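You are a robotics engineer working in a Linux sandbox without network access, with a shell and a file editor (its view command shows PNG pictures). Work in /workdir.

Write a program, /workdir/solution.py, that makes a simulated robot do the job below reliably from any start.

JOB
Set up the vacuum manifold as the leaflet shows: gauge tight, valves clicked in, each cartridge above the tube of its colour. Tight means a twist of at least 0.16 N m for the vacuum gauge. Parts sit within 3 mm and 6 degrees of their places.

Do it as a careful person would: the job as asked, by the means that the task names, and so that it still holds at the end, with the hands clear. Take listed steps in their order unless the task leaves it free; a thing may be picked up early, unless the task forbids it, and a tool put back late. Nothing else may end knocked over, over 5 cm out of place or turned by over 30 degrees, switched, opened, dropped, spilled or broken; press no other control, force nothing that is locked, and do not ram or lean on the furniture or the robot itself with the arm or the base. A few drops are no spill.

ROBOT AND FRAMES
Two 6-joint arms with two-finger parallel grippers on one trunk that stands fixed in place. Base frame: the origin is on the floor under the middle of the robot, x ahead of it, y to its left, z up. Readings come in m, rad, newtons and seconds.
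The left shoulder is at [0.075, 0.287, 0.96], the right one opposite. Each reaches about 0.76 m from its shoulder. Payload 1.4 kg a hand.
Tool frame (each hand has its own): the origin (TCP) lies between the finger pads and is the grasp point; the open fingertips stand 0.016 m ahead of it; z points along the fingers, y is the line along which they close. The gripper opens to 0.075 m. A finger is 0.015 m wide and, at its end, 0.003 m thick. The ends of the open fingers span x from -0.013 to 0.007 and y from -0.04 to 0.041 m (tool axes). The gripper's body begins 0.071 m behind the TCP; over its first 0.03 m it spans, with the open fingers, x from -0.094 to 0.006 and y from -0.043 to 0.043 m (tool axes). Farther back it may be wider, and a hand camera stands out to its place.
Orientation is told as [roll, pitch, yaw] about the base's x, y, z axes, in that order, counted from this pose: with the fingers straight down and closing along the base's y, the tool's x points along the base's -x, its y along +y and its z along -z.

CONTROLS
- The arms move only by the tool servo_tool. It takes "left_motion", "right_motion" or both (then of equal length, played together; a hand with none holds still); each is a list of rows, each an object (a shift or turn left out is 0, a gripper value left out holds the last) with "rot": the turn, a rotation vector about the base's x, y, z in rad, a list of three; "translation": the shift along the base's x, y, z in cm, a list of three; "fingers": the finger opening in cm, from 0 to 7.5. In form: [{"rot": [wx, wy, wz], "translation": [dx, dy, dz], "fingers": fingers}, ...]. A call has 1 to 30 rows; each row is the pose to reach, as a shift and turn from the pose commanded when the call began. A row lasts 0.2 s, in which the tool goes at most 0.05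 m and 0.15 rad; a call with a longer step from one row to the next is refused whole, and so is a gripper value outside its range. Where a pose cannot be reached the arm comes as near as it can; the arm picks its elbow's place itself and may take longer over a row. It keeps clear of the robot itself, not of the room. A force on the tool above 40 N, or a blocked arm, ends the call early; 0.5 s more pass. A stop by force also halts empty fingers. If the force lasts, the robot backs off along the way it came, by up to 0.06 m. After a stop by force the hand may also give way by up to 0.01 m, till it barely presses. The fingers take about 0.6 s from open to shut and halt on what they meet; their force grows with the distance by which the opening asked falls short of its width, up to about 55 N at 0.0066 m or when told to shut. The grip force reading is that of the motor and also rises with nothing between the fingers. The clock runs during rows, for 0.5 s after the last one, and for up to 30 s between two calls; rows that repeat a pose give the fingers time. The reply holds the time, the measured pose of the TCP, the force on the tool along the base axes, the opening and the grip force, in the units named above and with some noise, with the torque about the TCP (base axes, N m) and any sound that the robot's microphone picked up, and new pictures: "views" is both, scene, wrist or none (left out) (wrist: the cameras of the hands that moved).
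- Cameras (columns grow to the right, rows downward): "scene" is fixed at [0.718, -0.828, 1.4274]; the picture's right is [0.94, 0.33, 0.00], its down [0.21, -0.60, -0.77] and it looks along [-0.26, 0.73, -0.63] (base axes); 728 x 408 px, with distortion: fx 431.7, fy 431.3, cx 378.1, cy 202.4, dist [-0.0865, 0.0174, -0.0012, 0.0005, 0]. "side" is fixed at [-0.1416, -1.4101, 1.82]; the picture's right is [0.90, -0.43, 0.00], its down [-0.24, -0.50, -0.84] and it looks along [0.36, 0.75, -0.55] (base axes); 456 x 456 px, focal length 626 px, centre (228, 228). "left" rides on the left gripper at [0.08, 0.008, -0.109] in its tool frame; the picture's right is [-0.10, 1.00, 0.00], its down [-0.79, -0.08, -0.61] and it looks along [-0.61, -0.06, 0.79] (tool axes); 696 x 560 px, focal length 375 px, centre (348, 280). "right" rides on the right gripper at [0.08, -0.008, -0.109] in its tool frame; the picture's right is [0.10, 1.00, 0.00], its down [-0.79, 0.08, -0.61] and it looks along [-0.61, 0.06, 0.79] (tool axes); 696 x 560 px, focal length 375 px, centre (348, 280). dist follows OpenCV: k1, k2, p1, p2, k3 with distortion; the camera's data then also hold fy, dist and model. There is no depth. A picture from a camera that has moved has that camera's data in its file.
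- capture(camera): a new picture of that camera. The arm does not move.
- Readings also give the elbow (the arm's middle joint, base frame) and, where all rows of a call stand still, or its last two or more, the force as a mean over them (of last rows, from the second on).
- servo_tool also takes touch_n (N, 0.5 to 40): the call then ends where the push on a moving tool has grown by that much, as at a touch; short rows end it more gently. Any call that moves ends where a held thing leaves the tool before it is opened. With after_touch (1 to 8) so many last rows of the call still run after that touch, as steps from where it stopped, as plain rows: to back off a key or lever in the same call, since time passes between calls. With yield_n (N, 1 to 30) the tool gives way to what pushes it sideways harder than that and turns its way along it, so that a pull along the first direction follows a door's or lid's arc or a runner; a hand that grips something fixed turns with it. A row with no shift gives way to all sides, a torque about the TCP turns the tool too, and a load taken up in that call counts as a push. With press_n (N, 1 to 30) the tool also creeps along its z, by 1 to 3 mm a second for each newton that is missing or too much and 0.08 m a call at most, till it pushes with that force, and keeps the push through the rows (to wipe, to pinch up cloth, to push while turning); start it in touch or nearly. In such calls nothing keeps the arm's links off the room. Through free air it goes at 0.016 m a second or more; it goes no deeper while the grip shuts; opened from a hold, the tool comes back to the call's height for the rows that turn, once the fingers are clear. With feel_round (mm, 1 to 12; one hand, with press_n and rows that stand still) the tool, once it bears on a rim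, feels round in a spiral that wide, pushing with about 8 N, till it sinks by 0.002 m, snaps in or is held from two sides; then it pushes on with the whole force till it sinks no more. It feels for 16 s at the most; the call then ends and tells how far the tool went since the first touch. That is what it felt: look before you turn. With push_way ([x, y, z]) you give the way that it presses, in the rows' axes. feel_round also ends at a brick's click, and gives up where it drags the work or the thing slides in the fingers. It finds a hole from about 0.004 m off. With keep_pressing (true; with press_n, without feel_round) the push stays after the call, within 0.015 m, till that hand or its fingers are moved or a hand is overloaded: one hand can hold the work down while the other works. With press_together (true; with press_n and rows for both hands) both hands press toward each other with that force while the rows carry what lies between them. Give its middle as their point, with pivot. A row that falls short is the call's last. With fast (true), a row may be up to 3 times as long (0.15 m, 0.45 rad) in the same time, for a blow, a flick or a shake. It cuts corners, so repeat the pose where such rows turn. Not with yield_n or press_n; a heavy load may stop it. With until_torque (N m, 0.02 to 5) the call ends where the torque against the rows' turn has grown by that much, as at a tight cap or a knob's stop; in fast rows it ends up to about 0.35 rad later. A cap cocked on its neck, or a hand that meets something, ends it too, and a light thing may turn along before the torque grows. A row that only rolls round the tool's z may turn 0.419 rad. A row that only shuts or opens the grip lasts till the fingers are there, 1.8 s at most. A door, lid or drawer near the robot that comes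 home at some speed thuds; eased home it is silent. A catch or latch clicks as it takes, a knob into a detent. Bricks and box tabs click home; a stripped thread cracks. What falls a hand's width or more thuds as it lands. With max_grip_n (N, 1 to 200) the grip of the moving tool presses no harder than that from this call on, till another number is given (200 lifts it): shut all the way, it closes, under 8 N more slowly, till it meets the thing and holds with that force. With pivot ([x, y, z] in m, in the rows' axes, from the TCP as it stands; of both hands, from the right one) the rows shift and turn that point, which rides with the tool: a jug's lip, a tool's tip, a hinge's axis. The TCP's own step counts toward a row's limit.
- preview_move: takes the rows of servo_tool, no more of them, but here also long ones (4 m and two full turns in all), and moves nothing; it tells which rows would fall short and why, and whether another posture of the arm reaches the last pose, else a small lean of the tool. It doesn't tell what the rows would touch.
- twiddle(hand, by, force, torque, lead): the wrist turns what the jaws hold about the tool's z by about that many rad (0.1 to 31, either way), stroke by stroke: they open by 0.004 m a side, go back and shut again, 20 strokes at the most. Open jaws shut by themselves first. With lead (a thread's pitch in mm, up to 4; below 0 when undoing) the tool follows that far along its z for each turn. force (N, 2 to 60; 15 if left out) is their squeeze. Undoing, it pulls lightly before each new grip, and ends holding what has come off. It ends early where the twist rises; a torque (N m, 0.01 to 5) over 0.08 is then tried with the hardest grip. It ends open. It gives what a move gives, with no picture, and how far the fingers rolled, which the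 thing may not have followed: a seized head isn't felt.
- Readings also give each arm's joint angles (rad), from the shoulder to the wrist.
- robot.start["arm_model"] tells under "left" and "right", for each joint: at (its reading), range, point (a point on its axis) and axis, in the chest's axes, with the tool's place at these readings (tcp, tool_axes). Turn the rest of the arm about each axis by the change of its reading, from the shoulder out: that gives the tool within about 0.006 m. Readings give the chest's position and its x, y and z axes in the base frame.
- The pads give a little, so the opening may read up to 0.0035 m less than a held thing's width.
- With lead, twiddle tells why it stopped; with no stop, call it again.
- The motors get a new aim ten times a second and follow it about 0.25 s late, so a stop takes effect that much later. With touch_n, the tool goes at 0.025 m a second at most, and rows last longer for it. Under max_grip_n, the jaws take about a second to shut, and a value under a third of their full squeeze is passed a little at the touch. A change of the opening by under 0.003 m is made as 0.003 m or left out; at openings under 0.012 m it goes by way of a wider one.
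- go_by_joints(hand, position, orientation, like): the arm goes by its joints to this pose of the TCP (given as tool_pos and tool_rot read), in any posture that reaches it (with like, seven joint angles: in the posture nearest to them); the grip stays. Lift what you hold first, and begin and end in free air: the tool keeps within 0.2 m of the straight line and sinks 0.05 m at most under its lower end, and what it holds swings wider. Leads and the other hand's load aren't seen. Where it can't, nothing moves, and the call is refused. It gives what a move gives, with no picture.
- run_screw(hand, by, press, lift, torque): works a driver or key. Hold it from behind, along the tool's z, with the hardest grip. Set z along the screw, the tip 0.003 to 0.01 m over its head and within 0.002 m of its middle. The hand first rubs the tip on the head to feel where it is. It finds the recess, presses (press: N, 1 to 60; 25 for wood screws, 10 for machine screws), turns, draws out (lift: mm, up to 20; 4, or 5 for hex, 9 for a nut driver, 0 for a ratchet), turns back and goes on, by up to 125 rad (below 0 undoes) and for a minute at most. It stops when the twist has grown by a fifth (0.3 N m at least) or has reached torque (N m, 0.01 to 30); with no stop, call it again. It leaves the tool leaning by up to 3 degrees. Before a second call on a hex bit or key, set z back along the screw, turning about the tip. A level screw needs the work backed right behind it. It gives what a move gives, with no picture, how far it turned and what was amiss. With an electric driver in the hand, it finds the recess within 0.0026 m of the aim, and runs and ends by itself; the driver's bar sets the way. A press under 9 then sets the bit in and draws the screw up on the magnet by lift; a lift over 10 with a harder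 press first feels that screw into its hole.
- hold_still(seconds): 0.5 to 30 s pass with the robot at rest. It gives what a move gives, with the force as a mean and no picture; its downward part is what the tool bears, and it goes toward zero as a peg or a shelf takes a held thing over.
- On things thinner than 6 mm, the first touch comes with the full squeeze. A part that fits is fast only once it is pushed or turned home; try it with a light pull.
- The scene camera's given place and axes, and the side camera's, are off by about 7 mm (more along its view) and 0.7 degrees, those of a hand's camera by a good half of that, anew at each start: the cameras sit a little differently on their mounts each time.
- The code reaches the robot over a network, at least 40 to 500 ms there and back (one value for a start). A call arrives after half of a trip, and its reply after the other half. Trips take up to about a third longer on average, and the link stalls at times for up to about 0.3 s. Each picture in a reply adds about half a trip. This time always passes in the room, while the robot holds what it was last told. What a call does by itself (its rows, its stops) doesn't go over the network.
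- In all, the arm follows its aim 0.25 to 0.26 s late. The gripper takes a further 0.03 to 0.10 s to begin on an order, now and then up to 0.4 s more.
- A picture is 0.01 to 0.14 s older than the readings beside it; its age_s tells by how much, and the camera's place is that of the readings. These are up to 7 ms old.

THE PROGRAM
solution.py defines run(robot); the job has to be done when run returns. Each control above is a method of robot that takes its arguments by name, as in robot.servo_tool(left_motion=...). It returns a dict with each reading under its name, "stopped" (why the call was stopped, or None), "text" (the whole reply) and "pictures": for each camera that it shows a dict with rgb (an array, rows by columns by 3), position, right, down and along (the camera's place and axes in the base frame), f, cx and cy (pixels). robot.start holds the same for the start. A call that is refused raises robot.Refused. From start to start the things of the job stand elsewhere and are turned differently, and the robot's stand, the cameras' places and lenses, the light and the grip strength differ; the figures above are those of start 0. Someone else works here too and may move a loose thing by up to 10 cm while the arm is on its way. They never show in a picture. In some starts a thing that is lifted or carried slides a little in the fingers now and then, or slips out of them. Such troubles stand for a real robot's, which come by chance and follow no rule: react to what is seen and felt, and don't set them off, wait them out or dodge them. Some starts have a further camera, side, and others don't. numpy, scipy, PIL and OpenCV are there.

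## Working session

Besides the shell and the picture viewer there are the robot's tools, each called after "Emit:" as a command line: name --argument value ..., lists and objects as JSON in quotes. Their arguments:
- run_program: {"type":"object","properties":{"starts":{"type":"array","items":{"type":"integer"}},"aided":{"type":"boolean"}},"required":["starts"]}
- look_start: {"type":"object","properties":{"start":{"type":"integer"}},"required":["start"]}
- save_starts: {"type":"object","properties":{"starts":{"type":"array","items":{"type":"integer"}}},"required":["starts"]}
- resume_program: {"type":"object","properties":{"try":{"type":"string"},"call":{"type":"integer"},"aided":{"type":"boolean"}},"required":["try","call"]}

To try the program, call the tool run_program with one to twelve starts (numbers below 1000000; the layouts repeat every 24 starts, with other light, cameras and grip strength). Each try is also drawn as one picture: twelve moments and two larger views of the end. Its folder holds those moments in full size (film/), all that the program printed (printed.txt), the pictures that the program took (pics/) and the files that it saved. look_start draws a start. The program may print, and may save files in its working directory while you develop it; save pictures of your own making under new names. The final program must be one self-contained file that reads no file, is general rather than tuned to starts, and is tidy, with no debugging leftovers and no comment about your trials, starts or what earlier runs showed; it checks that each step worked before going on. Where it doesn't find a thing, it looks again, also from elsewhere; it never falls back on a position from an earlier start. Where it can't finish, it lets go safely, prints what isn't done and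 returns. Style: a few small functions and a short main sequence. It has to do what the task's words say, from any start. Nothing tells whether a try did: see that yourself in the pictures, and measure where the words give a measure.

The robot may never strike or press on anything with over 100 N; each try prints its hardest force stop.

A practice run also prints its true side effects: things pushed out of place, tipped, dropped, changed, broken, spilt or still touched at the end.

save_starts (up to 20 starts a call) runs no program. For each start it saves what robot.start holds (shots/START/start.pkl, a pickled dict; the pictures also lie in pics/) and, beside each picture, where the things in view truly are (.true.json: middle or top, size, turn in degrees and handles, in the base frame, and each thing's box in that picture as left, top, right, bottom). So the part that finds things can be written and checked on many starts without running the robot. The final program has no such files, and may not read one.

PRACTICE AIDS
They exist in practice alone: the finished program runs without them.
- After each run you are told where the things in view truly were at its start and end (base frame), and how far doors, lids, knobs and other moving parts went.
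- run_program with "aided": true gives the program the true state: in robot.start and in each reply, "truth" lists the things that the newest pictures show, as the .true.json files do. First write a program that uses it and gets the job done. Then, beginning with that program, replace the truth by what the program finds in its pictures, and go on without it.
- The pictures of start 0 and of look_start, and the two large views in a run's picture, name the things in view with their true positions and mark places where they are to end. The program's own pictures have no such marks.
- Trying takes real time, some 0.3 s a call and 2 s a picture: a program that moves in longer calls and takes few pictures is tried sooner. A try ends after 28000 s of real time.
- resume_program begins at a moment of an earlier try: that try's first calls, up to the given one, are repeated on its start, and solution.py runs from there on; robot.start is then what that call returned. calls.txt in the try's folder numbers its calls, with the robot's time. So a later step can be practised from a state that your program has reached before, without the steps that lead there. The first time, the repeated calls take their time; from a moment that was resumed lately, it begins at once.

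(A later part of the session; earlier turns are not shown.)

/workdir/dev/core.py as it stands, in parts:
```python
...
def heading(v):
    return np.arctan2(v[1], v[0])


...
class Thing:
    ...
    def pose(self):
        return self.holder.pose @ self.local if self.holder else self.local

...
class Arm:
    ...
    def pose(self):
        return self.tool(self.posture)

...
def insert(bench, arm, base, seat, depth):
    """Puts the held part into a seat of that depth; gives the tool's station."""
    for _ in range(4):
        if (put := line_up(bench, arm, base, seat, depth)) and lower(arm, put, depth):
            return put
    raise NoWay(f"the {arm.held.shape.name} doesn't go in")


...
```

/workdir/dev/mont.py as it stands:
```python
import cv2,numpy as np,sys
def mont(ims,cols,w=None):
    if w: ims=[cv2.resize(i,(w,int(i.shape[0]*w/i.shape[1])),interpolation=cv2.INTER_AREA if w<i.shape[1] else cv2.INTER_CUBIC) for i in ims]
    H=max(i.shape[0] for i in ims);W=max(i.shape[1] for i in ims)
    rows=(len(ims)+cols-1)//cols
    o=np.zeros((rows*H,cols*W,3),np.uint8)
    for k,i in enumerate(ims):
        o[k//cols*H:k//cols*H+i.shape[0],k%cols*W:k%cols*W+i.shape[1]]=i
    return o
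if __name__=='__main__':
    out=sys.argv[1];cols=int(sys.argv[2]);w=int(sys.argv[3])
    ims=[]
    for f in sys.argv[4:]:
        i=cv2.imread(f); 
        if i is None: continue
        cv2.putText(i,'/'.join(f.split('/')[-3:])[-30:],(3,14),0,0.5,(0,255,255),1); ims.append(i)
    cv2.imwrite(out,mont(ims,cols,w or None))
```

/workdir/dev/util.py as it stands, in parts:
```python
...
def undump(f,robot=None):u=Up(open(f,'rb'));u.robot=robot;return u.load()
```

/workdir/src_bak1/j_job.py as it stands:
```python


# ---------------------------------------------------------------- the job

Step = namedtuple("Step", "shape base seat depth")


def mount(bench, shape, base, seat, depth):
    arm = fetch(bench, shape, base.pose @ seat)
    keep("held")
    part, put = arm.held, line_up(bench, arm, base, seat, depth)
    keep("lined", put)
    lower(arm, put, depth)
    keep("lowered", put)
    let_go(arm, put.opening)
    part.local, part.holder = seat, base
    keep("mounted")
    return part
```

```bash
cd /workdir; cat src/i_handling.py src/j_job.py
```

```text
# ---------------------------------------------------------------- taking up

IN_HAND = np.array([0.004, 0.0005, 0.004, 0.02, 0.15, 0.02])
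END_FOR_END = shift(z=40 * MM) @ turn(x=np.pi)
LEAST_MATCH, LIGHT_GRIP, FULL_GRIP = 0.4, 25, 200


def plan_for(bench, part, goal):
    """The easiest plan that brings a part to the goal, or None; and all the ways to take it up."""
    for pick_limit, limit in (5, 8), (25, 14):
        ways = picks(bench, part, pick_limit)
        if plan := finish(ways, part.shape, goal, limit):
            break
    return plan, ways


def spot(bench, arm, part):
    """Fits a part to a close look; gives the motion from where it was thought to be."""
    before, views, part.doubt = part.pose, [bench.look(arm)], UPRIGHT
    bench.refit(arm, views, [part])
    if part.shape is VALVE and before[2, 2] < 0.9:
        reconsider(views, part, [before @ END_FOR_END], bench.things)
        bench.refit(arm, views, [part])
    log("spot", part.match, part.seen, (part.pose - before)[:3, 3] / MM, np.degrees(rotvec(part.pose @ inv(before))), views=views, things=[part])
    if part.match < LEAST_MATCH:
        part.local = part.local @ inv(part.pose) @ before
        if part.shape is not TANK:
            part.lose()
        raise Astray(f"the {part.shape.name} isn't where it was")
    return part.pose @ inv(before)


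def approach(bench, part, plan):
    """Brings the hand to a part as planned, by a look from close by; gives its station there."""
    if any(arm.held for arm in bench.arms):
        raise NoWay("a hand is still full")
    arm, pick = plan.room.arm, plan.pick
    log("plan", part.shape.name, arm.side, plan.cost, plan.hold.point / MM, plan.hold.cost, plan.pick.cost)
    bench.tries[part, arm, plan.hold.cost] += 1
    arm.opening, arm.heard = min(pick.opening, OPEN), ""
    bench.travel(arm, arm.reach(pick.tool @ shift(z=-BACK)))
    moved = spot(bench, arm, part)
    tool = moved @ pick.tool
    if norm((tool - pick.tool)[:3, 3]) > 12 * MM or norm(rotvec(moved)) > 0.25:
        raise Trouble(f"the {part.shape.name} lies otherwise than it seemed")
    arm.glide(tool @ shift(z=-BACK / 2), calm=False)
    arm.settle(tool, 1.5 * MM)
    return pick._replace(tool=tool, part=moved @ pick.part)


def grasp(bench, part, plan, force):
    arm, pick = plan.room.arm, approach(bench, part, plan)
    arm.grip(0, force)
    log("grip", arm.gap / MM, (arm.pose - pick.tool)[:3, 3] / MM)
    if abs(arm.gap - plan.hold.width) > 4 * MM:
        let_go(arm, pick.opening)
        raise Astray(f"the grip on the {part.shape.name} failed")
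    return arm, pick


def let_go(arm, opening):
    """Opens the hand where it is, without strain, and draws it back."""
    tool, arm.droop = arm.pose, np.zeros(6)
    arm.glide(tool, calm=False)
    arm.grip(opening)
    arm.glide(tool @ shift(z=-BACK), calm=False)


def lift(bench, arm):
    arm.glide(shift(z=rise_from(bench.things, arm.held.pose)) @ arm.pose, calm=False)


def take(bench, part, plan):
    arm, _ = grasp(bench, part, plan, FULL_GRIP if part.shape in (RACK, COVER) else LIGHT_GRIP)
    part.local, part.holder, part.doubt, arm.held = inv(plan.hold.grip), arm, IN_HAND, part
    lift(bench, arm)
    bench.refit(arm, views := [bench.look(arm)], [])
    log("in hand", arm.gap / MM, part.match, part.seen, (part.local - inv(plan.hold.grip))[:3, 3] / MM, np.degrees(rotvec(part.local @ plan.hold.grip)), views=views, things=[part])
    return arm


def fetch(bench, shape, goal):
    """Takes up a loose part of this shape in a way that suits the goal; gives the arm."""
    for arm in bench.arms:
        if arm.held and arm.held.shape is shape:
            return arm
    for _ in range(4):
        options = []
        for part in sorted(bench.loose(shape), key=lambda part: sum(bench.tries[key] for key in bench.tries if part in key)):
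            plan, ways = plan_for(bench, part, goal)
            if plan:
                return take(bench, part, plan)
            options.append((ways[0].cost if ways else np.inf, part, ways))
        relocate(bench, *min(options, key=COST)[1:])
    raise Trouble(f"no grip on the {shape.name} suits its place")


# ---------------------------------------------------------------- putting in

ASIDE = np.vstack([np.zeros(3), 1.5 * MM * circle(4)])
PROUD = {GAUGE: 4.3 * MM, VALVE: 1 * MM}
SNUG = np.array([0.0003, 0.0003, 0.0003, 0.005, 0.005, 0.001])


def put_station(bench, arm, goal):
    """How the arm gets what it holds to the goal, if need be with a squeeze; or None."""
    grip = inv(arm.held.local)
    way_in = partial(station, shape=arm.held.shape, pose=goal, hold=Hold(0, grip, grip[:3, 3], arm.gap), limit=np.inf)
    return way_in(bench.room(arm, PARK)) or way_in(bench.room(arm, PARK, squeeze=2 * MM))


def landmarks(base):
    """The things by which a seat is found in the pictures."""
    things = [base.holder, base] if base.shape is VALVE else [base]
    for thing, doubt in zip(things, (KNOWN, SNUG)):
        thing.doubt = doubt
    return things


def line_up(bench, arm, base, seat, depth):
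    """Brings the held part over its seat, by the cameras of both hands; gives the tool's station, or None."""
    part, other, marks = arm.held, bench.other(arm), landmarks(base)
    if not (put := put_station(bench, arm, base.pose @ seat)):
        raise NoWay(f"the {part.shape.name} lies badly in the hand")
    seat, rise, over = inv(base.pose) @ put.part, rise_from(bench.things, put.part), shift(z=depth + 12 * MM)
    coming = [arm.reach(pose) for pose in (shift(z=rise) @ put.tool, put.tool, put.tool @ shift(z=-BACK))]
    bench.travel(arm, coming[0])
    arm.glide(over @ put.tool)
    foot = part.shape.skin[part.shape.skin[:, 2] < 30 * MM]
    mouth = np.vstack([apply(shift(z=z) @ put.part, foot[::1 + len(foot) // 20]) for z in (0, depth)])
    bench.observe(other, mouth, coming, mouth.mean(0) - (arm.pose @ MOUNTS[arm.side])[:3, 3], (part, *marks))
    for _ in range(4):
        bench.refit(arm, views := [bench.look(arm), bench.look(other)], marks)
        tool, miss = base.pose @ seat @ inv(part.local), inv(over @ base.pose @ seat) @ part.pose
        log("line up", part.match, [mark.match for mark in marks], miss[:3, 3] / MM, np.degrees(rotvec(miss)), "vs plan", (tool - put.tool)[:3, 3] / MM, views=views, things=[part, *marks])
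        if marks[0].match < LEAST_MATCH:
            raise Astray(f"the {marks[0].shape.name} isn't where it was")
        if part.match < 0.3:
            raise NoWay(f"it isn't clear how the {part.shape.name} lies in the hand")
        if norm((tool - put.tool)[:3, 3]) > 12 * MM or norm(rotvec(tool @ inv(put.tool))) > 0.15:
            break
        arm.settle(over @ tool, 1.5 * MM)
        if norm(miss[:3, 3]) < 3 * MM:
            return put._replace(tool=tool, part=base.pose @ seat)
    return None


def lower(arm, put, depth):
    """Lowers the held part into its seat, a little aside each time that it catches; tells whether it is in."""
    def above():
        return (arm.held.pose - put.part)[2, 3]

    def sinks(tool, height):
        for push in None, (-2 * UP, arm.held.local[:3, 3]):
            arm.glide(shift(z=height) @ tool, push=push, step=4 * MM)
            log("  lowered", height, bool(push), (arm.held.pose - put.part)[:3, 3] / MM, np.degrees(rotvec(arm.held.pose @ inv(put.part))))
            if above() < max(height + 2 * MM, PROUD.get(arm.held.shape, 0)) + 2 * MM * bool(push or height > 0):
                return True
        return False

    for aside in ASIDE:
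        tool = shift(*aside) @ put.tool
        if all(sinks(tool, height) for height in (depth - 9 * MM, -MM)[depth < 15 * MM:]):
            return True
        arm.glide(shift(z=above() + 4 * MM) @ tool)
    arm.glide(shift(z=depth + 12 * MM) @ put.tool, calm=False)
    return False


def insert(bench, arm, base, seat, depth):
    """Puts the held part into a seat of that depth; gives the tool's station."""
    for _ in range(4):
        if (put := line_up(bench, arm, base, seat, depth)) and lower(arm, put, depth):
            return put
    raise NoWay(f"the {arm.held.shape.name} doesn't go in")


# ---------------------------------------------------------------- setting aside

SPARE_AREA = np.array([[0.31, -0.46], [0.60, 0.44]])


def spare_places(bench, part, keep_clear=()):
    """Free places for a part, those first where it lies best for the next grip."""
    others = [thing for thing in bench.things if thing is not part] + list(keep_clear)
    if part.shape in TUBES:
        slots = (bench.loose(STAND)[0].pose @ slot for slot in SLOTS)
        yield from (slot for slot in slots if overlap(Thing(part.shape, slot), others) < 0.4)
        return
    heights = np.array([thing.pose[2, 3] - TABLE + thing.shape.bounds[1, 2] * max(thing.pose[2, 2], 0.2) for thing in others])
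    needs, places = 15 * MM + heights.clip(max=0.11) * (0.1 if part.shape in (COVER, RACK) else 0.7), []
    for x, y, yaw in bench.random.uniform((*SPARE_AREA[0], -np.pi), (*SPARE_AREA[1], np.pi), (3000, 3)):
        out = min((np.array([x, y, 0.96]) - shoulder(side) for side in SIGN), key=norm)
        best = bench.kit[KIT.index(TANK)].pose[:3, 0] if part.shape in (COVER, RACK) else unit(out)
        awry = 0 if part.shape is GAUGE else 1 - best @ turn(z=yaw)[:3, 0]
        places.append((4 * awry + ((norm(out) - 0.38) / 0.1) ** 2, shift(x, y) @ turn(z=yaw) @ resting(part.shape)))
    for _, place in sorted(places, key=COST):
        points = apply(place, part.shape.skin[::3])
        inside = (points[:, :2] > SPARE_AREA[0] - 20 * MM).all() and (points[:, :2] < SPARE_AREA[1] + 20 * MM).all()
        if inside and all(other.distance(points, need).min() >= need for other, need in zip(others, needs)):
            yield place


def set_down(bench, arm, places):
    """Leaves what the arm holds at the first of the places that it can reach."""
    part = arm.held
    if not (put := next((put for put in map(partial(put_station, bench, arm), places) if put and put.cost < 12), None)):
        raise NoWay(f"there is no place for the {part.shape.name}")
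    if part.shape in TUBES:
        stand = bench.loose(STAND)[0]
        put = insert(bench, arm, stand, inv(stand.pose) @ put.part, 16 * MM)
    else:
        bench.travel(arm, arm.reach(shift(z=25 * MM) @ put.tool))
        bench.refit(arm, [bench.look(arm)], [])
        arm.glide(put.part @ inv(part.local))
    part.local, part.holder, arm.held = put.part, None, None
    let_go(arm, put.opening)
    log("set down", part.shape.name, part.centre)


def relocate(bench, part, ways, keep_clear=()):
    """Moves a part to where it is out of the way and easier to take."""
    for place in spare_places(bench, part, keep_clear) if ways else ():
        if plan := finish(ways, part.shape, place, ways[0].cost + 5):
            return set_down(bench, take(bench, part, plan), itertools.chain([place], spare_places(bench, part, keep_clear)))
    raise Astray(f"no hand gets at the {part.shape.name}")


# ---------------------------------------------------------------- sliding the tank

WORK_DISTANCE, NEAR_ENOUGH = 0.40, 25 * MM


def inspect(bench, tank):
    """Looks at the tank and at all that is mounted on it with both cameras."""
    parts = [thing for thing in bench.things if thing.root is tank]
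    points = np.vstack([apply(part.pose, part.shape.skin[::60]) for part in parts])
    for arm in bench.arms:
        bench.observe(arm, points, but=parts)
    for part in parts:
        part.doubt = SNUG if part.mounted else UPRIGHT
    bench.refit(bench.arms[0], views := [bench.look(arm) for arm in bench.arms], parts)
    log("inspect", tank.pose[:2, 3], np.degrees(heading(tank.pose[:3, 0])), [(part.shape.name[:7], round(part.match, 2), part.seen) for part in parts], views=views, things=parts)
    if max(part.match for part in parts if part.shape in (TANK, COVER)) < LEAST_MATCH:
        raise Astray("the tank isn't where it was")
    for part in parts:
        if part.shape in CARTRIDGES and part.seen > 20 and part.match < 0.25:
            part.lose()
            raise Astray(f"the {part.shape.name} has left its valve")


def slide(bench, arm, tank, goal, force, opening):
    """Slides the tank, which the hand grips or touches, over the table to the goal."""
    start, way = arm.pose, (goal - tank.pose)[:3, 3] * (1, 1, 0)
    arm.glide(shift(*way) @ start, calm=False, push=(force * unit(way), np.zeros(3)), step=5 * MM)
    log("slid", way / MM, (arm.pose - start)[:3, 3] / MM, np.degrees(rotvec(arm.pose @ inv(start))))
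    tank.local = shift(*(arm.pose - start)[:2, 3]) @ tank.pose
    let_go(arm, opening)
    inspect(bench, tank)


def draw_near(bench, tank):
    """Draws the tank towards the robot, so that the hands reach its top and the parts behind it."""
    stands = [thing for thing in bench.things if thing.shape is STAND]
    ghosts = (Thing(TANK, shift(x=-way) @ tank.pose) for way in np.arange(0, tank.pose[0, 3] - WORK_DISTANCE, 5 * MM))
    lane = list(itertools.takewhile(lambda ghost: all(separation(stand, ghost) > 8 * MM for stand in stands), ghosts))
    if len(lane) * 5 * MM < NEAR_ENOUGH:
        return
    lane, bench.home = lane[::-6], tank.pose if bench.home is None else bench.home
    for part in [thing for thing in bench.things if thing.shape in (*SLIM, GAUGE, COVER) and not thing.holder]:
        need = (8 if part.shape is COVER else 22) * MM
        if separation(part, lane[0]) < need or min(separation(part, ghost) for ghost in lane) < 6 * MM:
            relocate(bench, part, picks(bench, part, 25), lane)
    if not (plan := plan_for(bench, tank, lane[0].pose)[0]):
        raise Astray("no hand gets at the tank")
    arm, pick = grasp(bench, tank, plan, FULL_GRIP)
    slide(bench, arm, tank, lane[0].pose, 9.5, pick.opening)


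def separation(one, other):
    return other.distance(apply(one.pose, one.shape.skin)).min()


def touches(way):
    """The ways to set the shut fingertips before the tank's wall, to push it straight that way (in its axes)."""
    outward = -np.sign(way[1])
    point = np.array([np.clip(-47.5 * way[0] / abs(way[1]), -80, 80), 47.5 * outward, 50]) * MM
    before = shift(*point) @ turn(z=-outward * np.pi / 2) @ shift(x=-10 * MM)
    return [Hold(2 * yaw ** 2 + (lean - 1.2) ** 2, before @ turn(z=yaw) @ turn(y=-lean) @ DOWN @ turn(z=spin) @ shift(z=-16 * MM), point, 0)
            for yaw in (0, -0.4, 0.4, -0.8, 0.8) for lean in (0.5, 0.7, 0.9, 1.1) for spin in (0, -0.8, 0.8, -1.57, 1.57)]


def push_back(bench):
    """Pushes the tank back to where it stood."""
    if bench.home is None:
        return
    tank = bench.loose(TANK)[0]
    for _ in range(3):
        if norm(way := (bench.home - tank.pose)[:3, 3]) < NEAR_ENOUGH:
            return
        plans = [(plan.cost + strain(plan.room.arm, shift(*way) @ plan.pick.tool, 0), plan)
                 for plan in picks(bench, tank, 25, touches(way @ tank.pose[:3, :3]))]
        cost, plan = min(plans, key=COST, default=(np.inf, None))
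        if cost == np.inf:
            raise Astray("no hand gets at the tank")
        arm, pick = plan.room.arm, approach(bench, tank, plan._replace(pick=plan.pick._replace(opening=2 * MM)))
        arm.glide(shift(*10 * MM * unit(way)) @ pick.tool, calm=False)
        slide(bench, arm, tank, bench.home, 12, pick.opening)


# ---------------------------------------------------------------- making parts fast

TIGHT, CLEAR_OF_GAUGE = 0.2, 46 * MM


def leave(bench, arm, part, put):
    part.fast = True


def push_home(bench, arm, part, put):
    arm.press((inv(put.tool) @ put.part)[:3, 3], 8)
    part.fast = True


def click(bench, arm, part, put):
    """Presses a valve till it snaps in, if this grip is strong enough for that."""
    tip = (inv(put.tool) @ put.part)[:3, 3]
    try:
        for force in (25, 32) if arm.strength(arm.pose, tip) > 24 else ():
            if "snap" not in arm.heard:
                arm.grip(0)
                arm.press(tip, force)
                log("pressed", "snap" in arm.heard, (arm.pose - put.tool)[:3, 3] / MM, arm.gap / MM)
    finally:
        part.fast = "snap" in arm.heard


def arc(room, put, way):
    """The tool's poses as it turns one way about the part's axis, as far as it freely can."""
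    poses = []
    for angle in np.arange(0.1, 1.6, 0.1):
        pose = put.part @ turn(z=way * angle) @ inv(put.part) @ put.tool
        posture = room.arm.solve(pose)
        if posture is None or room.arm.leeway(posture).min() < 0.15 or room.gaps(posture, CLEAR_OF_GAUGE).min() < MM:
            break
        poses.append(pose)
    return poses


def screw(bench, arm, part, put):
    """Turns the gauge on, stroke by stroke, till it stands a twist well over what is asked for."""
    def twists(force):
        arm.grip(CLEAR_OF_GAUGE)
        arm.glide(*stroke[::-1], calm=False)
        if force:
            arm.grip(0, force)
        for half in np.array_split(stroke, 2):
            arm.glide(*half, calm=False)
            yield arm.reply[arm.side + "_wrist_torque"][2]

    bench.travel(bench.other(arm), PARK)
    room = bench.room(arm)
    onward = [put.tool] + arc(room, put, -1)
    stroke = arc(room, put, 1)[::-1] + onward
    log("stroke", len(stroke), len(onward))
    if len(stroke) < 6:
        return
    arm.glide(*onward, calm=False)
    friction = np.array(list(twists(0)))
    for turned in np.arange(0, 6, 0.1 * (len(stroke) - 1) / (2 * np.pi)):
        twist = list(twists(max(28, 7 * turned))) - friction
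        log("twist", turned, friction, twist, arm.gap / MM, (arm.pose - stroke[-1])[:3, 3] / MM)
        part.fast = arm.gap > 30 * MM and twist.min() > TIGHT
        if part.fast or arm.gap < 30 * MM:
            break
    arm.grip(CLEAR_OF_GAUGE)
    arm.glide(*onward[::-1], calm=False)


def regrip(bench, part):
    """Grips a part in its seat anew; a valve so that the arm can press hard."""
    def weakness(plan):
        return 30 - min(30, plan.room.arm.strength(plan.pick.tool, inv(plan.hold.grip)[:3, 3])) if part.shape is VALVE else 0

    if not (plans := picks(bench, part, 25)):
        raise Astray(f"no hand gets at the {part.shape.name}")
    return grasp(bench, part, min(plans, key=lambda plan: plan.cost + weakness(plan)), FULL_GRIP)


def check_seat(bench, arm, part):
    """Sees whether a part that was let go sits at its place."""
    seat, part.doubt = shift(*np.multiply(part.place, MM)), SEATED
    views, part.local = [bench.look(arm), bench.look(bench.other(arm))], seat
    bench.refit(arm, views, [*landmarks(part.holder), part])
    miss = inv(seat) @ part.local
    log("seated", part.shape.name, part.fast, part.match, part.seen, miss[:3, 3] / MM, np.degrees(rotvec(miss)), views=views, things=[part, part.holder])
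    if part.match < 0.3 or not part.shape in (GAUGE, VALVE) and (norm(miss[:3, 3]) > 4 * MM or miss[2, 2] < np.cos(0.12)):
        part.lose()
        raise Astray(f"the {part.shape.name} doesn't sit at its place")
    part.local = seat


# ---------------------------------------------------------------- the job

def mount(bench, shape, base, place, depth, fasten=leave):
    """Sees to it that a part of this shape sits fast at a place (mm) of the base; gives the part."""
    part, seat = next((thing for thing in bench.kit if thing.holder is base and thing.place == place), None), shift(*np.multiply(place, MM))
    for _ in range(3):
        if part and part.fast:
            return part
        keep("mount", shape.name)
        if part:
            arm, put = regrip(bench, part)
        else:
            arm = fetch(bench, shape, base.pose @ seat)
            part, put = arm.held, insert(bench, arm, base, seat, depth * MM)
            part.local, part.holder, part.place, arm.held = seat, base, place, None
        fasten(bench, arm, part, put)
        let_go(arm, max(put.opening, arm.opening))
        check_seat(bench, arm, part)
    raise Trouble(f"the {shape.name} isn't fast")


def assemble(bench):
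    """The steps of the leaflet; those that are done are passed over."""
    tank = bench.loose(TANK)[0]
    rack = mount(bench, RACK, tank, (0, 0, 11), 98)
    draw_near(bench, tank)
    for tube, x in zip(TUBES, PLACES):
        mount(bench, tube, rack, (x, 0, 4), 48)
    cover = mount(bench, COVER, tank, (0, 0, 83), 26)
    mount(bench, GAUGE, cover, (110, 0, 42), 8.5, screw)
    valves = [mount(bench, VALVE, cover, (x, 0, 42), 9, click) for x in PLACES]
    for cartridge, valve in zip(CARTRIDGES, valves):
        mount(bench, cartridge, valve, (0, 0, 21), 10, push_home)
    keep("assembled")
    inspect(bench, tank)


def look_round(bench):
    take_stock(bench)
    if any(thing.lost for thing in bench.kit):
        take_stock(bench)


def empty_hands(bench):
    for arm in bench.arms:
        if arm.held:
            set_down(bench, arm, spare_places(bench, arm.held))


def park(bench):
    for arm in bench.arms:
        bench.travel(arm, PARK)


def recover(bench, trouble):
    """Frees the hands from what they are at, and deals with the trouble's cause."""
    for arm in bench.arms:
        with suppress(NoWay):
            if arm.held:
                lift(bench, arm)
            elif not arm.opening:
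                let_go(arm, arm.gap + 14 * MM)
    if isinstance(trouble, Astray):
        take_stock(bench)
    if isinstance(trouble, NoWay):
        empty_hands(bench)


def persist(bench, task, patience=7):
    """Does a task, and takes it up again after each trouble for as long as the job gets on."""
    failures, trouble = Counter(), None
    while True:
        try:
            if trouble:
                recover(bench, trouble)
            return task(bench)
        except Trouble as new:
            trouble, done, bench.surveying = new, sum(thing.fast for thing in bench.kit), False
            failures[done] += 1
            log("TROUBLE", type(trouble).__name__, trouble, trouble=trouble)
            print(f"{task.__name__}: {trouble}")
            if failures[done] == patience:
                print(f"{task.__name__}: given up")
                return recover_quietly(bench)


def recover_quietly(bench):
    with suppress(Trouble):
        recover(bench, None)


def run(robot):
    bench = Bench(robot)
    for task in look_round, assemble, empty_hands, push_back, park:
        persist(bench, task)
    if left := [thing.shape.name for thing in bench.kit if not thing.fast and thing.shape not in (TANK, STAND, LEAFLET)]:
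        print("Not done:", ", ".join(left))
```

```bash
cd /workdir; cat dev/harness.py dev/job.py dev/fake.py dev/util.py dev/build.py dev/lg.sh dev/mm.py dev/ed.py dev/data.py; cat solution.py; ls runs | tail -20; df -h /workdir | tail -1
```

```text
from data import *
import traceback
class Proxy:
    def __init__(s,robot):s._r=robot;s.last=robot.start;s.n=0;s.start=robot.start;s.Refused=robot.Refused
    def __getattr__(s,name):
        f=getattr(s._r,name)
        def call(**k):
            r=f(**k);s.n+=1;s.last=r if 't' in r else s.last
            if r.get('stopped'):log('STOP',r['stopped'])
            for l in r['text'].split('\n'):
                if l.startswith('heard'):log('  ',l)
            return r
        return call
def which(robot):
    p=np.r_[robot.start['left_tool_pos'],robot.start['right_tool_pos']]
    return min(range(24),key=lambda k:norm(p-np.r_[(d:=pickle.load(open(f'/workdir/shots/{k}/start.pkl','rb')))['left_tool_pos'],d['right_tool_pos']]))
def stocked(robot,k):
    cal,B=undump(f'/workdir/dev/x{k}.pkl')
    b=Bench(robot);b.calibration.values=cal.values;b.surveys=1
    for t in B:
        i=next(i for i,o in enumerate(b.kit) if o.shape is t.shape and o.lost);b.kit[i]=t
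    return b
T0=time.time();CUR={}
def fmt(x):
    if isinstance(x,np.ndarray):return '['+' '.join('%g'%v for v in np.round(x,3 if np.abs(x).max()<1 else 1))+']'
    if isinstance(x,(list,tuple)):return '('+' '.join(map(fmt,x))+')'
    return '%g'%round(float(x),3 if abs(x)<.1 else 2) if isinstance(x,(float,np.floating)) else str(x)
def log(*a,views=None,things=None,stock=None,trouble=None):
    r=CUR['robot'];b=CUR['bench']
    line=' '.join(map(fmt,('[%d %ds %ds %ds]'%(r.n,getattr(r,'last',{}).get('t',0),time.time()-T0,time.process_time()),*a)))
    if trouble:line+=' @ '+'<'.join(f.name for f in traceback.extract_tb(trouble.__traceback__)[::-1])
    open('log.txt','a').write(line+'\n')
    if views:
        ims=[overlay(v,things,s=620,others=b.things,pad=25) for v in views];cv2.imwrite('o%04d.jpg'%r.n,mont(ims,2))
    if stock:
        cv2.imwrite('stock%04d.jpg'%r.n,ortho(stock,b.things,box=(.78,.2,.58,-.6),g=.0015))
core.log=log
def keep(name,*extra):
    b,r=CUR['bench'],CUR['robot'];dump((b,r.n),'ck%04d.pkl'%r.n);log('CHECKPOINT',name,*extra)
core.keep=keep
def begin(robot,ck=None,stock=False):
    """fresh start (with stored stock), or a resumed one"""
    t=robot.start.get('t',-1);robot=Proxy(robot)
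    if ck:b,robot.n=undump(glob.glob('/workdir/runs/%s_*/ck%s.pkl'%tuple(ck.split('/')))[0],robot)
    elif t==0:b=stocked(robot,which(robot)) if stock else Bench(robot)
    else:
        for f in sorted(glob.glob('/workdir/runs/*/ck*.pkl'),reverse=True):
            try:b,n=undump(f,robot)
            except Exception:continue
            if min(abs(a.reply['t']-t) for a in b.arms)<1e-6 and all(norm(np.subtract(a.reply[a.side+'_tool_pos'],robot.start[a.side+'_tool_pos']))<.004 for a in b.arms):break
        else:raise Exception('no checkpoint')
        robot.n=n;print('from',f)
    CUR.update(bench=b,robot=robot);cv2.setNumThreads(1)
    return b
_refit=Bench.refit
def refit(b,arm,views,things,*a,**k):
    if CUR.get('record',1):dump((b,arm,views,things,CUR['robot'].last.get('truth')),'fit%04d.pkl'%CUR['robot'].n)
    return _refit(b,arm,views,things,*a,**k)
Bench.refit=refit
_survey=Bench.survey
def survey(b):
    v=_survey(b)
    if CUR.get('record',1):dump((b,v),'sv%04d.pkl'%CUR['robot'].n)
    return v
Bench.survey=survey
def tru(name,near=None,cam='scene'):
    r=CUR['robot'];T=[t for t in r.capture(camera=cam).get('truth',[]) if name in t['name']]
    if near is not None:T=sorted(T,key=lambda t:norm(t['centre']-near))[:1]
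    return [(t['centre'],t['yaw'],t['tilt']) for t in T]
def brief(r):
    return ' | '.join(l for l in r['text'].split('\n') if not any(k in l for k in('joint angles','elbow','chest','tool_rot','tool_pos')))
from harness import *
def tasks(b):
    for task in ((look_round,) if not b.surveys else ())+(assemble,empty_hands,push_back,park):persist(b,task)
    log('END',[t.shape.name for t in b.kit if not t.fast and t.shape not in (TANK,STAND,LEAFLET)])
def run(robot):tasks(begin(robot))
"""logic test without the simulator"""
from harness import *
import job,traceback
class Fake:
    def __init__(s,k):s.start=pickle.load(open(f'/workdir/shots/{k}/start.pkl','rb'))
S={}
def play_rows(a,aims,look=False,**o):
    S['t']+=.2*len(aims)+.7;S['p']+=look
    a.aim=np.array(aims[-1]);a.q=a.aim-a.bias;a.terms=error_terms(a.side,a.q,np.zeros(6));a.gap=a.opening if a.opening>0 else S.get('w',0) if not a.held else a.gap
    a.reply={a.side+'_wrist_torque':[0,0,.5*(a.opening==0)]};a.heard+='snap'*(sys._getframe(1).f_code.co_name=='press')
Arm.play_rows=play_rows
Bench.look=lambda b,a:a.play_rows([a.aim],True)
def rf(b,a,v,things,*x,**k):
    for t in things+[a.held]*bool(a.held):t.match=.9
Bench.refit=rf
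core.reconsider=lambda *a:0
core.take_stock=lambda b:0
_g=core.approach
def g(b,p,plan):
    S['w']=plan.hold.width;S['o'].append('%s%s%d'%(p.shape.name.split()[-1][:2],plan.room.arm.side[0].upper(),plan.cost))
    if p.mounted:S['o'][-1]+='F%d'%plan.room.arm.strength(plan.pick.tool,inv(plan.hold.grip)[:3,3])
    return _g(b,p,plan)
core.approach=g
def lg(*a,trouble=None,**k):
    if a[0]=='set down':S['o'].append('v')
    if a[0]=='stroke':S['o'].append('S%d/%d'%a[1:])
    if trouble:
        S['o'].append('\n   !!%s @%s\n'%(trouble,'<'.join(f.name for f in traceback.extract_tb(trouble.__traceback__)[:1:-1])));S['f']+=1
        if S['f']==1:dump((S['b'],0),f'fail{S["k"]}.pkl')
        if S['f']>3:raise KeyError
core.log=lg
core.keep=lambda *a:0
core.print=lambda *a:0
_t=Bench.travel
def tr(b,arm,q):
    try:_t(b,arm,q)
    except NoWay:dump((b,arm,q),f'route{S["k"]}_{S["f"]}.pkl');raise
Bench.travel=tr
if __name__=='__main__':
  for k in map(int,sys.argv[1:]):
    b=stocked(Fake(k),k);S.update(t=0,o=[],p=0,f=0,b=b,k=k);t0=time.time()
    try:
        for task in assemble,empty_hands,push_back,park:persist(b,task)
    except KeyError:pass
    print(k,*S['o'],'sim %d pics %d cpu %d'%(S['t'],S['p'],time.time()-t0),flush=True)
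import sys,glob,pickle;sys.path.insert(0,'/workdir/dev')
from core import *
from mont import mont
np.set_printoptions(precision=4,suppress=True,linewidth=170)
COL={'any':(255,0,255),'dark':(0,255,255),'light':(0,0,255)}
def overlay(view,things,box=None,s=2,gain=1.3,others=(),pad=15):
    E=[visible_edges(view,t,list(things)+list(others)) for t in things]
    P=np.vstack([view.project(e[0]) for e in E]);L=np.concatenate([e[2] for e in E])
    if box is None:
        if not len(P):return np.zeros((10,10,3),np.uint8)
        a=np.maximum(P.min(0)-pad,0).astype(int);b=(P.max(0)+pad).astype(int);box=(*a,*b)
    x0,y0,x1,y1=box
    im=view.rgb[y0:y1,x0:x1,::-1]
    if s>50: s=s/max(im.shape[:2])
    o=cv2.convertScaleAbs(cv2.resize(im,None,fx=s,fy=s,interpolation=cv2.INTER_CUBIC),alpha=gain)
    for p,l in zip(P,L):cv2.circle(o,tuple((((p-[x0,y0]+.5)*s-.5)*16).astype(int).tolist()),16,COL.get(l,(0,255,0)),-1,cv2.LINE_AA,4)
    return o
def save(ims,cols,name='a'): cv2.imwrite(f'/workdir/v/{name}.png',mont(ims,cols))
def recs(run): return [pickle.load(open(f,'rb')) for f in sorted(glob.glob(f'/workdir/runs/{run}*/rec_*.pkl'))]
def fit_shape(make,P,free,pairs,reach=3,iters=3):
    """pairs: (view,thing) ; make(P)->Shape"""
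    for it in range(iters):
        sh=make(P);meas=[]
        for v,t in pairs:
            t.shape=sh;p,n,l=visible_edges(v,t,())
            if len(p)<3:meas.append(None);continue
            o,s=edge_offsets(v,p,n,l,reach);k=s>0.3
            meas.append(((v.project(p)+n*o[:,None])[k],n[k],v.project(p)[k],s[k]))
        def res(P):
            sh=make(P);out=[]
            for (v,t),m in zip(pairs,meas):
                if m is None:continue
                t.shape=sh;p,n,l=visible_edges(v,t,());u=v.project(p)
                if not len(u):out.append(np.zeros(len(m[0])));continue
                d=m[2][:,None]-u[None];c=np.abs((d*n[None]).sum(2))*4+norm(d,axis=2)+30*(1-m[1]@n.T);j=c.argmin(1)
                out.append(np.where(c.min(1)<6,((m[0]-u[j])*n[j]).sum(1),np.nan))
            return np.concatenate(out)
        r=res(P);J=np.array([(res({**P,k:P[k]+0.1})-r)/0.1 for k in free]).T;J[~(np.abs(J)<8)]=0;r=np.nan_to_num(r,nan=9);d=np.zeros(len(free))
        for _ in range(5):
            w=1/(1+((r+J@d)/(0.25*reach))**2)**1.5;H=(J.T*w)@J+np.eye(len(free))*.5;d=-np.linalg.solve(H,(J.T*w)@r)
        for k,x in zip(free,d):P[k]+=x
    for v,t in pairs:t.shape=make(P)
    print({k:round(float(P[k]),2) for k in free},'med',np.median(np.abs(r)).round(2),len(r))
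def ortho(V,things=(),box=(.75,.2,.55,-.6),g=.001,z=TABLE+.007):
    x,y=np.meshgrid(np.arange(box[0],box[1],-g),np.arange(box[2],box[3],-g),indexing='ij');G=np.dstack([x,y,x*0+z]);S=[]
    for v in V:
        u=v.project(G);s=v.sample(u);ok=(u>0).all(-1)&(cv2.remap(v.free,*np.moveaxis(u.astype(np.float32),-1,0),0)>0)
        if ok.any():s[~ok]=np.nan;S.append(s.astype(np.float16))
    import warnings;warnings.simplefilter('ignore')
    im=np.nan_to_num(np.nanmedian(np.array(S),0)).astype(np.float32);im=(im*170/np.percentile(im,85)).clip(0,255).astype(np.uint8)[...,::-1].copy()
    px=lambda p:(int((box[2]-p[1])/g),int((box[0]-p[0])/g))
    for t in things:
        P=np.array([px(p) for p in apply(t.pose,t.shape.skin)]);cv2.polylines(im,[cv2.convexHull(P)],True,(255,0,255),1)
        cv2.circle(im,px(t.pose[:3,3]),2,(0,255,255),-1);cv2.putText(im,'%.2f'%t.match,tuple(np.add(px(t.centre),(8,0)).tolist()),0,.4,(255,255,0))
    return im
import core
SH={s.name:s for s in KIT}
class Pk(pickle.Pickler):
    def persistent_id(self,o):
        if isinstance(o,Shape) and o.name in SH:return o.name
        if type(o).__name__ in('Proxy','Fake'):return 'robot'
class Up(pickle.Unpickler):
    robot=None
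    def persistent_load(self,n):return self.robot if n=='robot' else SH[n]
def dump(o,f):Pk(open(f,'wb')).dump(o)
def undump(f,robot=None):u=Up(open(f,'rb'));u.robot=robot;return u.load()
"""build.py: core.py only; build.py NAME: stub for dev/NAME.py; build.py final: solution.py"""
import glob,sys
s=''.join(open(f).read() for f in sorted(glob.glob('/workdir/src/*.py')))
open('/workdir/dev/core.py','w').write(s)
if sys.argv[1:]==['final']:open('/workdir/solution.py','w').write(s)
elif sys.argv[1:]:open('/workdir/solution.py','w').write(f"import sys;sys.path.insert(0,'/workdir/dev')\nfrom {sys.argv[1]} import run\n")
# lg.sh RUNDIR-GLOB [from call] [to call] [extra grep -v]
cut -c1-330 /workdir/runs/$1/log.txt | grep -v -e settle -e CHECKP ${4:+-E -e "$4"} | sed 's/^\[\([0-9]*\) \([0-9]*s\) [0-9]*s [0-9]*s\]/\1/; s/\([0-9]\.[0-9]\)[0-9]*\([] ]\)/\1\2/3g; s/-0\.0\b/0/g; s/0\.0\b/0/g' | awk -v a=${2:-0} -v b=${3:-99999} '$1>=a && $1<=b'
"""mm.py cols width run:call ... -> v/a.png (each overlay half scaled)"""
import cv2,numpy as np,sys,glob
from mont import mont
ims=[]
for a in sys.argv[3:]:
    r,*cs=a.split(':')
    for c in cs:
        i=cv2.imread(glob.glob('/workdir/runs/%s/o%04d.jpg'%(r,int(c)))[0]);w=i.shape[1]//2
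        for h in i[:,:w],i[:,w:]:
            k=np.argwhere(h.max(2)>12)
            if len(k)>2000:
                h=h[:k[:,0].max()+1,:k[:,1].max()+1];s=int(sys.argv[2])/max(h.shape[:2]);h=cv2.resize(h,None,fx=s,fy=s,interpolation=cv2.INTER_AREA);cv2.putText(h,c,(3,14),0,.5,(0,255,255));ims.append(h)
cv2.imwrite('/workdir/v/a.png',mont(ims,int(sys.argv[1])))
def sub(f,a,b,n=1):
    f=f if f[0]=='/' else '/workdir/src/'+f;s=open(f).read();assert s.count(a)>=1,(f,a);open(f,'w').write(s.replace(a,b) if n==0 else s.replace(a,b,n))
from util import *
import json,time,os
def load(k):
    f=sorted(glob.glob(f'/workdir/runs/*_start{k}/survey.pkl'))[-1]
    cal=Calibration()
    return cal,[View(cal,d['side'],d['pic'],d['q'],d['play'],d['gap']) for d in pickle.load(open(f,'rb'))]
def truth(k):
    T={}
    for f in glob.glob(f'/workdir/shots/{k%24}/pics/*.true.json'):
        for t in json.load(open(f))['things']:T[(t['name'],*t['centre'])]=t
    return list(T.values())
import sys;sys.path.insert(0,'/workdir/dev')
from job import run
015_start3
016_start3
017_start3
018_start10
019_start10
020_start10
021_start10
022_start10
023_start10
024_start10
025_start10
026_start10
027_start10
028_start10
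029_start10
030_start10
031_start1
031_start2
031_start4
031_start7
/dev/vda        252G  7.9G   74G  10% /
```

```bash
cd /workdir; bash dev/lg.sh 031_start2 0 400 | cut -c1-220 | head -120
```

```text
50 found leaflet 0.91 [0.744 0 0.8] 1 [0 0 0]
50 found gauge 0.57 [0.365 0.2 0.7] 1 [0 0 0]
50 found red tube 0.78 [0.415 -0.3 0.7] 1 [0 -0 0]
50 found yellow tube 0.84 [0.388 -0.1 0.7] 1 [0 -0 0]
50 found green tube 0.82 [0.425 -0.3 0.7] 1 [0 -0 0]
50 found blue tube 0.62 [0.397 -0.2 0.7] 1 [0 -0 0]
50 found purple tube 0.74 [0.406 -0.2 0.7] 1 [0 -0 0]
50 found red cartridge 0.84 [0.573 0 0.7] 0 [0 0 0]
50 found yellow cartridge 0.82 [0.555 -0.1 0.7] 0 [0 -0 0]
50 found green cartridge 0.81 [0.249 0 0.7] 0 [0 -0 0]
50 found blue cartridge 0.79 [0.49 -0.3 0.7] 0 [0 -0 0]
50 found purple cartridge 0.79 [0.53 -0.3 0.7] 0 [0 -0 0]
50 found valve 0.88 [0.523 0 0.7] 0 [0 -0 0]
50 found valve 0.85 [0.316 -0.1 0.7] 0 [0 -0 0]
50 found valve 0.8 [0.261 0 0.7] -0 [0 0 0]
50 found valve 0.79 [0.485 -0.2 0.7] -0 [0 -0 0]
50 found valve 0.76 [0.557 -0.2 0.7] -0 [0 -0 0]
50 stock 24 missing ()
50 plan rack left 0.35 [95 0 80] 0.082 0.13
52 spot 0.71 742 [3.9 -1.7 -0] [-0 0 0.1]
56 grip 9.6 [0.3 -1 0.2]
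58 in hand 9.6 0.77 802 [-0.9 0.4 1.2] [-0.2 -1.6 0]
63 line up 0.79 (0.64) [0.283 0.1 0.4] [0.3 -0.1 0] vs plan [-0.1 -0.2 0.5]
66   lowered 0.089 False [2.7 -3.4 94.7] [-1.1 -0.6 0]
67   lowered 0.089 True [1 -3 90.9] [-0.8 0 0.1]
69   lowered -0.001 False [5.1 -16.3 33.9] [-6.6 -0.1 1.9]
70   lowered -0.001 True [5.3 -15.6 29] [-6.1 -0 2]
72   lowered 0.089 False [3 -3.8 92.9] [-0.9 -0.2 0.1]
74   lowered -0.001 False [6 -14.1 33.5] [-6.2 0 2.1]
75   lowered -0.001 True [5.8 -13.4 28.1] [-5.8 0.2 2.2]
77   lowered 0.089 False [2 -2.1 92.5] [-0.7 -0.4 0.1]
79   lowered -0.001 False [6.4 -14.8 33.4] [-6.4 -0.2 2.1]
80   lowered -0.001 True [6.1 -14.8 29.7] [-6.3 -0.2 2.1]
82   lowered 0.089 False [1.7 -4.4 92.4] [-0.9 -0.6 0.1]
84   lowered -0.001 False [6.6 -16.4 34.1] [-6.6 -0.6 2.2]
85   lowered -0.001 True [6.2 -15.8 29.2] [-6.3 -0.4 2.1]
87   lowered 0.089 False [1.8 -5.8 92.9] [-0.8 -0.3 0.1]
89   lowered -0.001 False [6.5 -16.4 34.8] [-6.4 -0.3 2.1]
90   lowered -0.001 True [6.2 -16.1 28.6] [-6 -0.1 2.1]
98 line up 0.76 (0.52) [-0 0.3 2.8] [0.2 0 -0.3] vs plan [-0.4 -0.2 -1.2]
101   lowered 0.089 False [3 -4.1 94.7] [-1 -0.7 0]
102   lowered 0.089 True [2.3 -3.8 91.3] [-0.9 -0.3 0]
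104   lowered -0.001 False [6.5 -17 35.1] [-6.6 -0.5 1.7]
105   lowered -0.001 True [6.3 -16.9 31.1] [-6.4 -0.3 1.8]
107   lowered 0.089 False [3.4 -5.6 93.6] [-1.1 -0.5 -0.3]
108   lowered 0.089 True [2.7 -2.6 91.4] [-1.1 0 0.2]
110   lowered -0.001 False [6.9 -14.4 33.7] [-6.3 -0.3 1.9]
111   lowered -0.001 True [6.7 -13.8 29.3] [-6 -0.1 1.9]
113   lowered 0.089 False [3 -3.8 93.7] [-1 -0.6 -0.1]
114   lowered 0.089 True [2.3 -2.3 91.4] [-0.9 -0.2 0.1]
116   lowered -0.001 False [7 -15.3 35.6] [-6.6 -0.5 1.8]
117   lowered -0.001 True [7.4 -15.3 31.3] [-6.5 -0.4 1.9]
119   lowered 0.089 False [2.1 -3.9 93.7] [-0.8 -0.7 0.1]
120   lowered 0.089 True [0.7 -2.3 90.8] [-0.5 -0.2 0.2]
122   lowered -0.001 False [7.8 -17.4 35.5] [-6.9 -0.8 2]
123   lowered -0.001 True [7.6 -17.1 31.6] [-6.5 -0.7 2]
125   lowered 0.089 False [3.5 -5.5 93.8] [-0.9 -0.7 0.1]
126   lowered 0.089 True [2.4 -4 91.4] [-0.8 -0.2 0.3]
128   lowered -0.001 False [7.6 -17.1 35.6] [-6.7 -0.5 2]
129   lowered -0.001 True [7.6 -16.5 30.2] [-6.2 -0.3 2]
134 line up 0.77 (0.5) [-1.4 1.2 1.8] [0.8 0.1 0] vs plan [-0.5 -0.2 -0.5]
137   lowered 0.089 False [0.7 0.1 97] [-0.2 -0.6 0]
138   lowered 0.089 True [-0.5 1.2 94.6] [0.2 -0.2 0]
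140   lowered 0.089 False [3.9 -4.5 94.8] [-0.9 -0.6 0]
141   lowered 0.089 True [3.2 -2.3 92.1] [-0.9 -0.1 0.3]
143   lowered -0.001 False [7.4 -16.7 35] [-6.8 -0.2 1.9]
144   lowered -0.001 True [7.1 -16.2 30.7] [-6.4 -0.2 1.9]
146   lowered 0.089 False [4.1 -1.5 93.9] [-1 -0.6 0.3]
147   lowered 0.089 True [1.7 -2.1 90.7] [-0.8 -0.2 0.2]
149   lowered -0.001 False [7.7 -16.6 36.3] [-6.9 -0.5 1.9]
150   lowered -0.001 True [7.6 -16 30.5] [-6.5 -0.4 1.9]
152   lowered 0.089 False [2.6 -4.4 93.9] [-1 -0.8 0.2]
153   lowered 0.089 True [1.8 -1.8 90.8] [-0.7 -0.3 0.3]
155   lowered -0.001 False [8.4 -17.2 35.8] [-6.8 -1 1.9]
156   lowered -0.001 True [8.2 -17.2 32] [-6.6 -0.8 2]
158   lowered 0.089 False [3.6 -6.4 93.9] [-1.1 -0.7 0.1]
159   lowered 0.089 True [1.6 -5.7 90.6] [-0.9 -0.1 0.2]
161   lowered -0.001 False [8.2 -17.3 35.9] [-6.7 -0.7 1.9]
162   lowered -0.001 True [8 -16.8 30] [-6.2 -0.5 1.9]
167 line up 0.77 (0.49) [-1.3 1.4 0.5] [0.9 0.2 0.1] vs plan [-0.1 -0.2 -0.1]
169   lowered 0.089 False [-1.6 0.5 95.8] [-0.2 0 0.1]
170   lowered 0.089 True [-2.3 1.2 94.8] [0.2 -0.1 -0.1]
172   lowered 0.089 False [0.5 -0.3 97] [-0.4 -0.2 0.1]
173   lowered 0.089 True [-0.7 0.9 95.2] [0 -0.1 0]
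175   lowered 0.089 False [-0.1 -0.1 97.1] [-0.4 -0.5 -0.1]
176   lowered 0.089 True [-0.8 1.2 95.2] [0 -0.4 -0.1]
178   lowered 0.089 False [-1.6 0.4 95.6] [-0.1 -0.3 0]
179   lowered 0.089 True [-1.9 1.5 95.1] [0.1 -0.4 -0.1]
181   lowered 0.089 False [0.4 -2.6 97.2] [-0.3 -0.5 0.2]
182   lowered 0.089 True [-0.9 -0.2 95.2] [0 -0.3 0]
184 TROUBLE NoWay the rack doesn't go in @ insert<mount<assemble<persist
185 TROUBLE NoWay there is no place for the rack @ set_down<empty_hands<recover<persist
186 TROUBLE NoWay there is no place for the rack @ set_down<empty_hands<recover<persist
187 TROUBLE NoWay there is no place for the rack @ set_down<empty_hands<recover<persist
188 TROUBLE NoWay there is no place for the rack @ set_down<empty_hands<recover<persist
189 TROUBLE NoWay there is no place for the rack @ set_down<empty_hands<recover<persist
189 TROUBLE NoWay there is no place for the rack @ set_down<empty_hands<recover<persist
189 TROUBLE NoWay there is no place for the rack @ set_down<empty_hands<persist
189 TROUBLE NoWay there is no place for the rack @ set_down<empty_hands<recover<persist
189 TROUBLE NoWay there is no place for the rack @ set_down<empty_hands<recover<persist
189 TROUBLE NoWay there is no place for the rack @ set_down<empty_hands<recover<persist
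189 TROUBLE NoWay there is no place for the rack @ set_down<empty_hands<recover<persist
189 TROUBLE NoWay there is no place for the rack @ set_down<empty_hands<recover<persist
189 TROUBLE NoWay there is no place for the rack @ set_down<empty_hands<recover<persist
191 END (cover rack gauge red tube yellow tube green tube blue tube purple tube red cartridge yellow cartridge green cartridge blue cartridge purple cartridge valve valve valve valve valve)
```

```bash
cd /workdir; ls runs/031_start2 | head -80 | tr '\n' ' '; echo; cat runs/031_start2/printed.txt | head -40; ls runs/031_start2/pics | wc -l
```

```text
calls.txt ck0050.pkl film film.png fit0052.pkl fit0058.pkl fit0063.pkl fit0098.pkl fit0134.pkl fit0167.pkl log.txt o0052.jpg o0058.jpg o0063.jpg o0098.jpg o0134.jpg o0167.jpg pics printed.txt solution.py stock0050.jpg sv0050.pkl 
assemble: the rack doesn't go in
assemble: there is no place for the rack
assemble: there is no place for the rack
assemble: there is no place for the rack
assemble: there is no place for the rack
assemble: there is no place for the rack
assemble: there is no place for the rack
assemble: given up
empty_hands: there is no place for the rack
empty_hands: there is no place for the rack
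empty_hands: there is no place for the rack
empty_hands: there is no place for the rack
empty_hands: there is no place for the rack
empty_hands: there is no place for the rack
empty_hands: there is no place for the rack
empty_hands: given up
76
```

```bash
cd /workdir; python3 dev/mm.py 2 700 031_start2:63:167; python3 - <<'E'
import sys;sys.path.insert(0,'/workdir/dev')
from data import *
b,arm,views,things,tr=undump('/workdir/runs/031_start2/fit0063.pkl')
for t in tr: print(t)
for t in b.things: print(t.shape.name,t.pose[:3,3],np.degrees(heading(t.pose[:3,0])))
E
```

```text
{'name': 'collection rack', 'centre': [0.46, 0.1, 0.907], 'size': [0.241, 0.076, 0.092], 'yaw': -90.0, 'tilt': 1, 'foot_top_z': [0.86, 0.954]}
{'name': 'manifold cover', 'centre': [0.495, 0.45, 0.765], 'size': [0.27, 0.105, 0.051], 'yaw': -152.0, 'tilt': 0, 'foot_top_z': [0.74, 0.791]}
{'name': 'collection tube', 'centre': [0.448, -0.292, 0.783], 'size': [0.016, 0.016, 0.078], 'yaw': -73.0, 'tilt': 0, 'foot_top_z': [0.744, 0.822]}
{'name': 'sorbent cartridge', 'centre': [0.585, 0.049, 0.748], 'size': [0.02, 0.02, 0.073], 'yaw': 58.0, 'tilt': 88, 'foot_top_z': [0.734, 0.762]}
{'name': 'collection tube', 'centre': [0.414, -0.177, 0.783], 'size': [0.016, 0.016, 0.078], 'yaw': -73.0, 'tilt': 0, 'foot_top_z': [0.744, 0.822]}
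{'name': 'sorbent cartridge', 'centre': [0.576, -0.104, 0.748], 'size': [0.02, 0.02, 0.073], 'yaw': -170.0, 'tilt': 88, 'foot_top_z': [0.735, 0.762]}
{'name': 'collection tube', 'centre': [0.459, -0.331, 0.783], 'size': [0.016, 0.016, 0.078], 'yaw': -73.0, 'tilt': 0, 'foot_top_z': [0.744, 0.822]}
{'name': 'sorbent cartridge', 'centre': [0.266, -0.027, 0.748], 'size': [0.02, 0.02, 0.073], 'yaw': 2.0, 'tilt': 88, 'foot_top_z': [0.734, 0.762]}
{'name': 'collection tube', 'centre': [0.425, -0.216, 0.783], 'size': [0.016, 0.016, 0.078], 'yaw': -73.0, 'tilt': 0, 'foot_top_z': [0.744, 0.822]}
{'name': 'sorbent cartridge', 'centre': [0.527, -0.372, 0.748], 'size': [0.02, 0.02, 0.073], 'yaw': 151.0, 'tilt': 87, 'foot_top_z': [0.737, 0.76]}
{'name': 'collection tube', 'centre': [0.437, -0.254, 0.783], 'size': [0.016, 0.016, 0.078], 'yaw': -73.0, 'tilt': 0, 'foot_top_z': [0.744, 0.822]}
{'name': 'sorbent cartridge', 'centre': [0.565, -0.336, 0.748], 'size': [0.02, 0.02, 0.073], 'yaw': -150.0, 'tilt': 87, 'foot_top_z': [0.737, 0.76]}
{'name': 'vacuum gauge', 'centre': [0.365, 0.283, 0.755], 'size': [0.036, 0.036, 0.03], 'yaw': 142.0, 'tilt': 0, 'foot_top_z': [0.74, 0.77]}
{'name': 'flow valve', 'centre': [0.272, 0.069, 0.747], 'size': [0.014, 0.014, 0.031], 'yaw': -76.0, 'tilt': 90, 'foot_top_z': [0.74, 0.754]}
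{'name': 'flow valve', 'centre': [0.583, -0.184, 0.747], 'size': [0.014, 0.014, 0.031], 'yaw': -127.0, 'tilt': 90, 'foot_top_z': [0.74, 0.754]}
{'name': 'flow valve', 'centre': [0.336, -0.093, 0.747], 'size': [0.014, 0.014, 0.031], 'yaw': -133.0, 'tilt': 90, 'foot_top_z': [0.74, 0.754]}
cover [0.5041 0.4269 0.74  ] -154.73454942546914
rack [0.4497 0.0771 0.8624] 86.50769387654677
tank [0.4502 0.0795 0.7397] -93.17485485637476
stand [ 0.4064 -0.2724  0.7402] -76.51957042860403
leaflet [0.6236 0.0281 0.7401] -1.6317844890094981
gauge [0.3652 0.2668 0.7402] 0.00023660938419798694
red tube [ 0.4153 -0.3109  0.7442] -76.51967557356951
yellow tube [ 0.3874 -0.1935  0.7445] -76.52095826696319
green tube [ 0.4248 -0.3496  0.7442] -76.52014192101079
blue tube [ 0.3969 -0.2328  0.7446] -76.51982524579671
purple tube [ 0.4063 -0.2718  0.7441] -76.51958522073755
red cartridge [0.543  0.0422 0.7489] -28.66300347798047
yellow cartridge [ 0.559  -0.166   0.7487] 92.78639437735535
green cartridge [ 0.2505 -0.0005  0.7487] -93.43308227751504
blue cartridge [ 0.4712 -0.4256  0.7463] 57.25907932629426
purple cartridge [ 0.5466 -0.3924  0.7466] 115.38953448101036
valve [ 0.5346 -0.0436  0.7469] -145.6029672349662
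valve [ 0.305  -0.1171  0.747 ] 55.14656805914095
valve [0.2636 0.0443 0.7468] -78.17651374427064
valve [ 0.4878 -0.2487  0.7468] -80.22017343220878
valve [ 0.547  -0.2218  0.7468] -142.60636247365687
```

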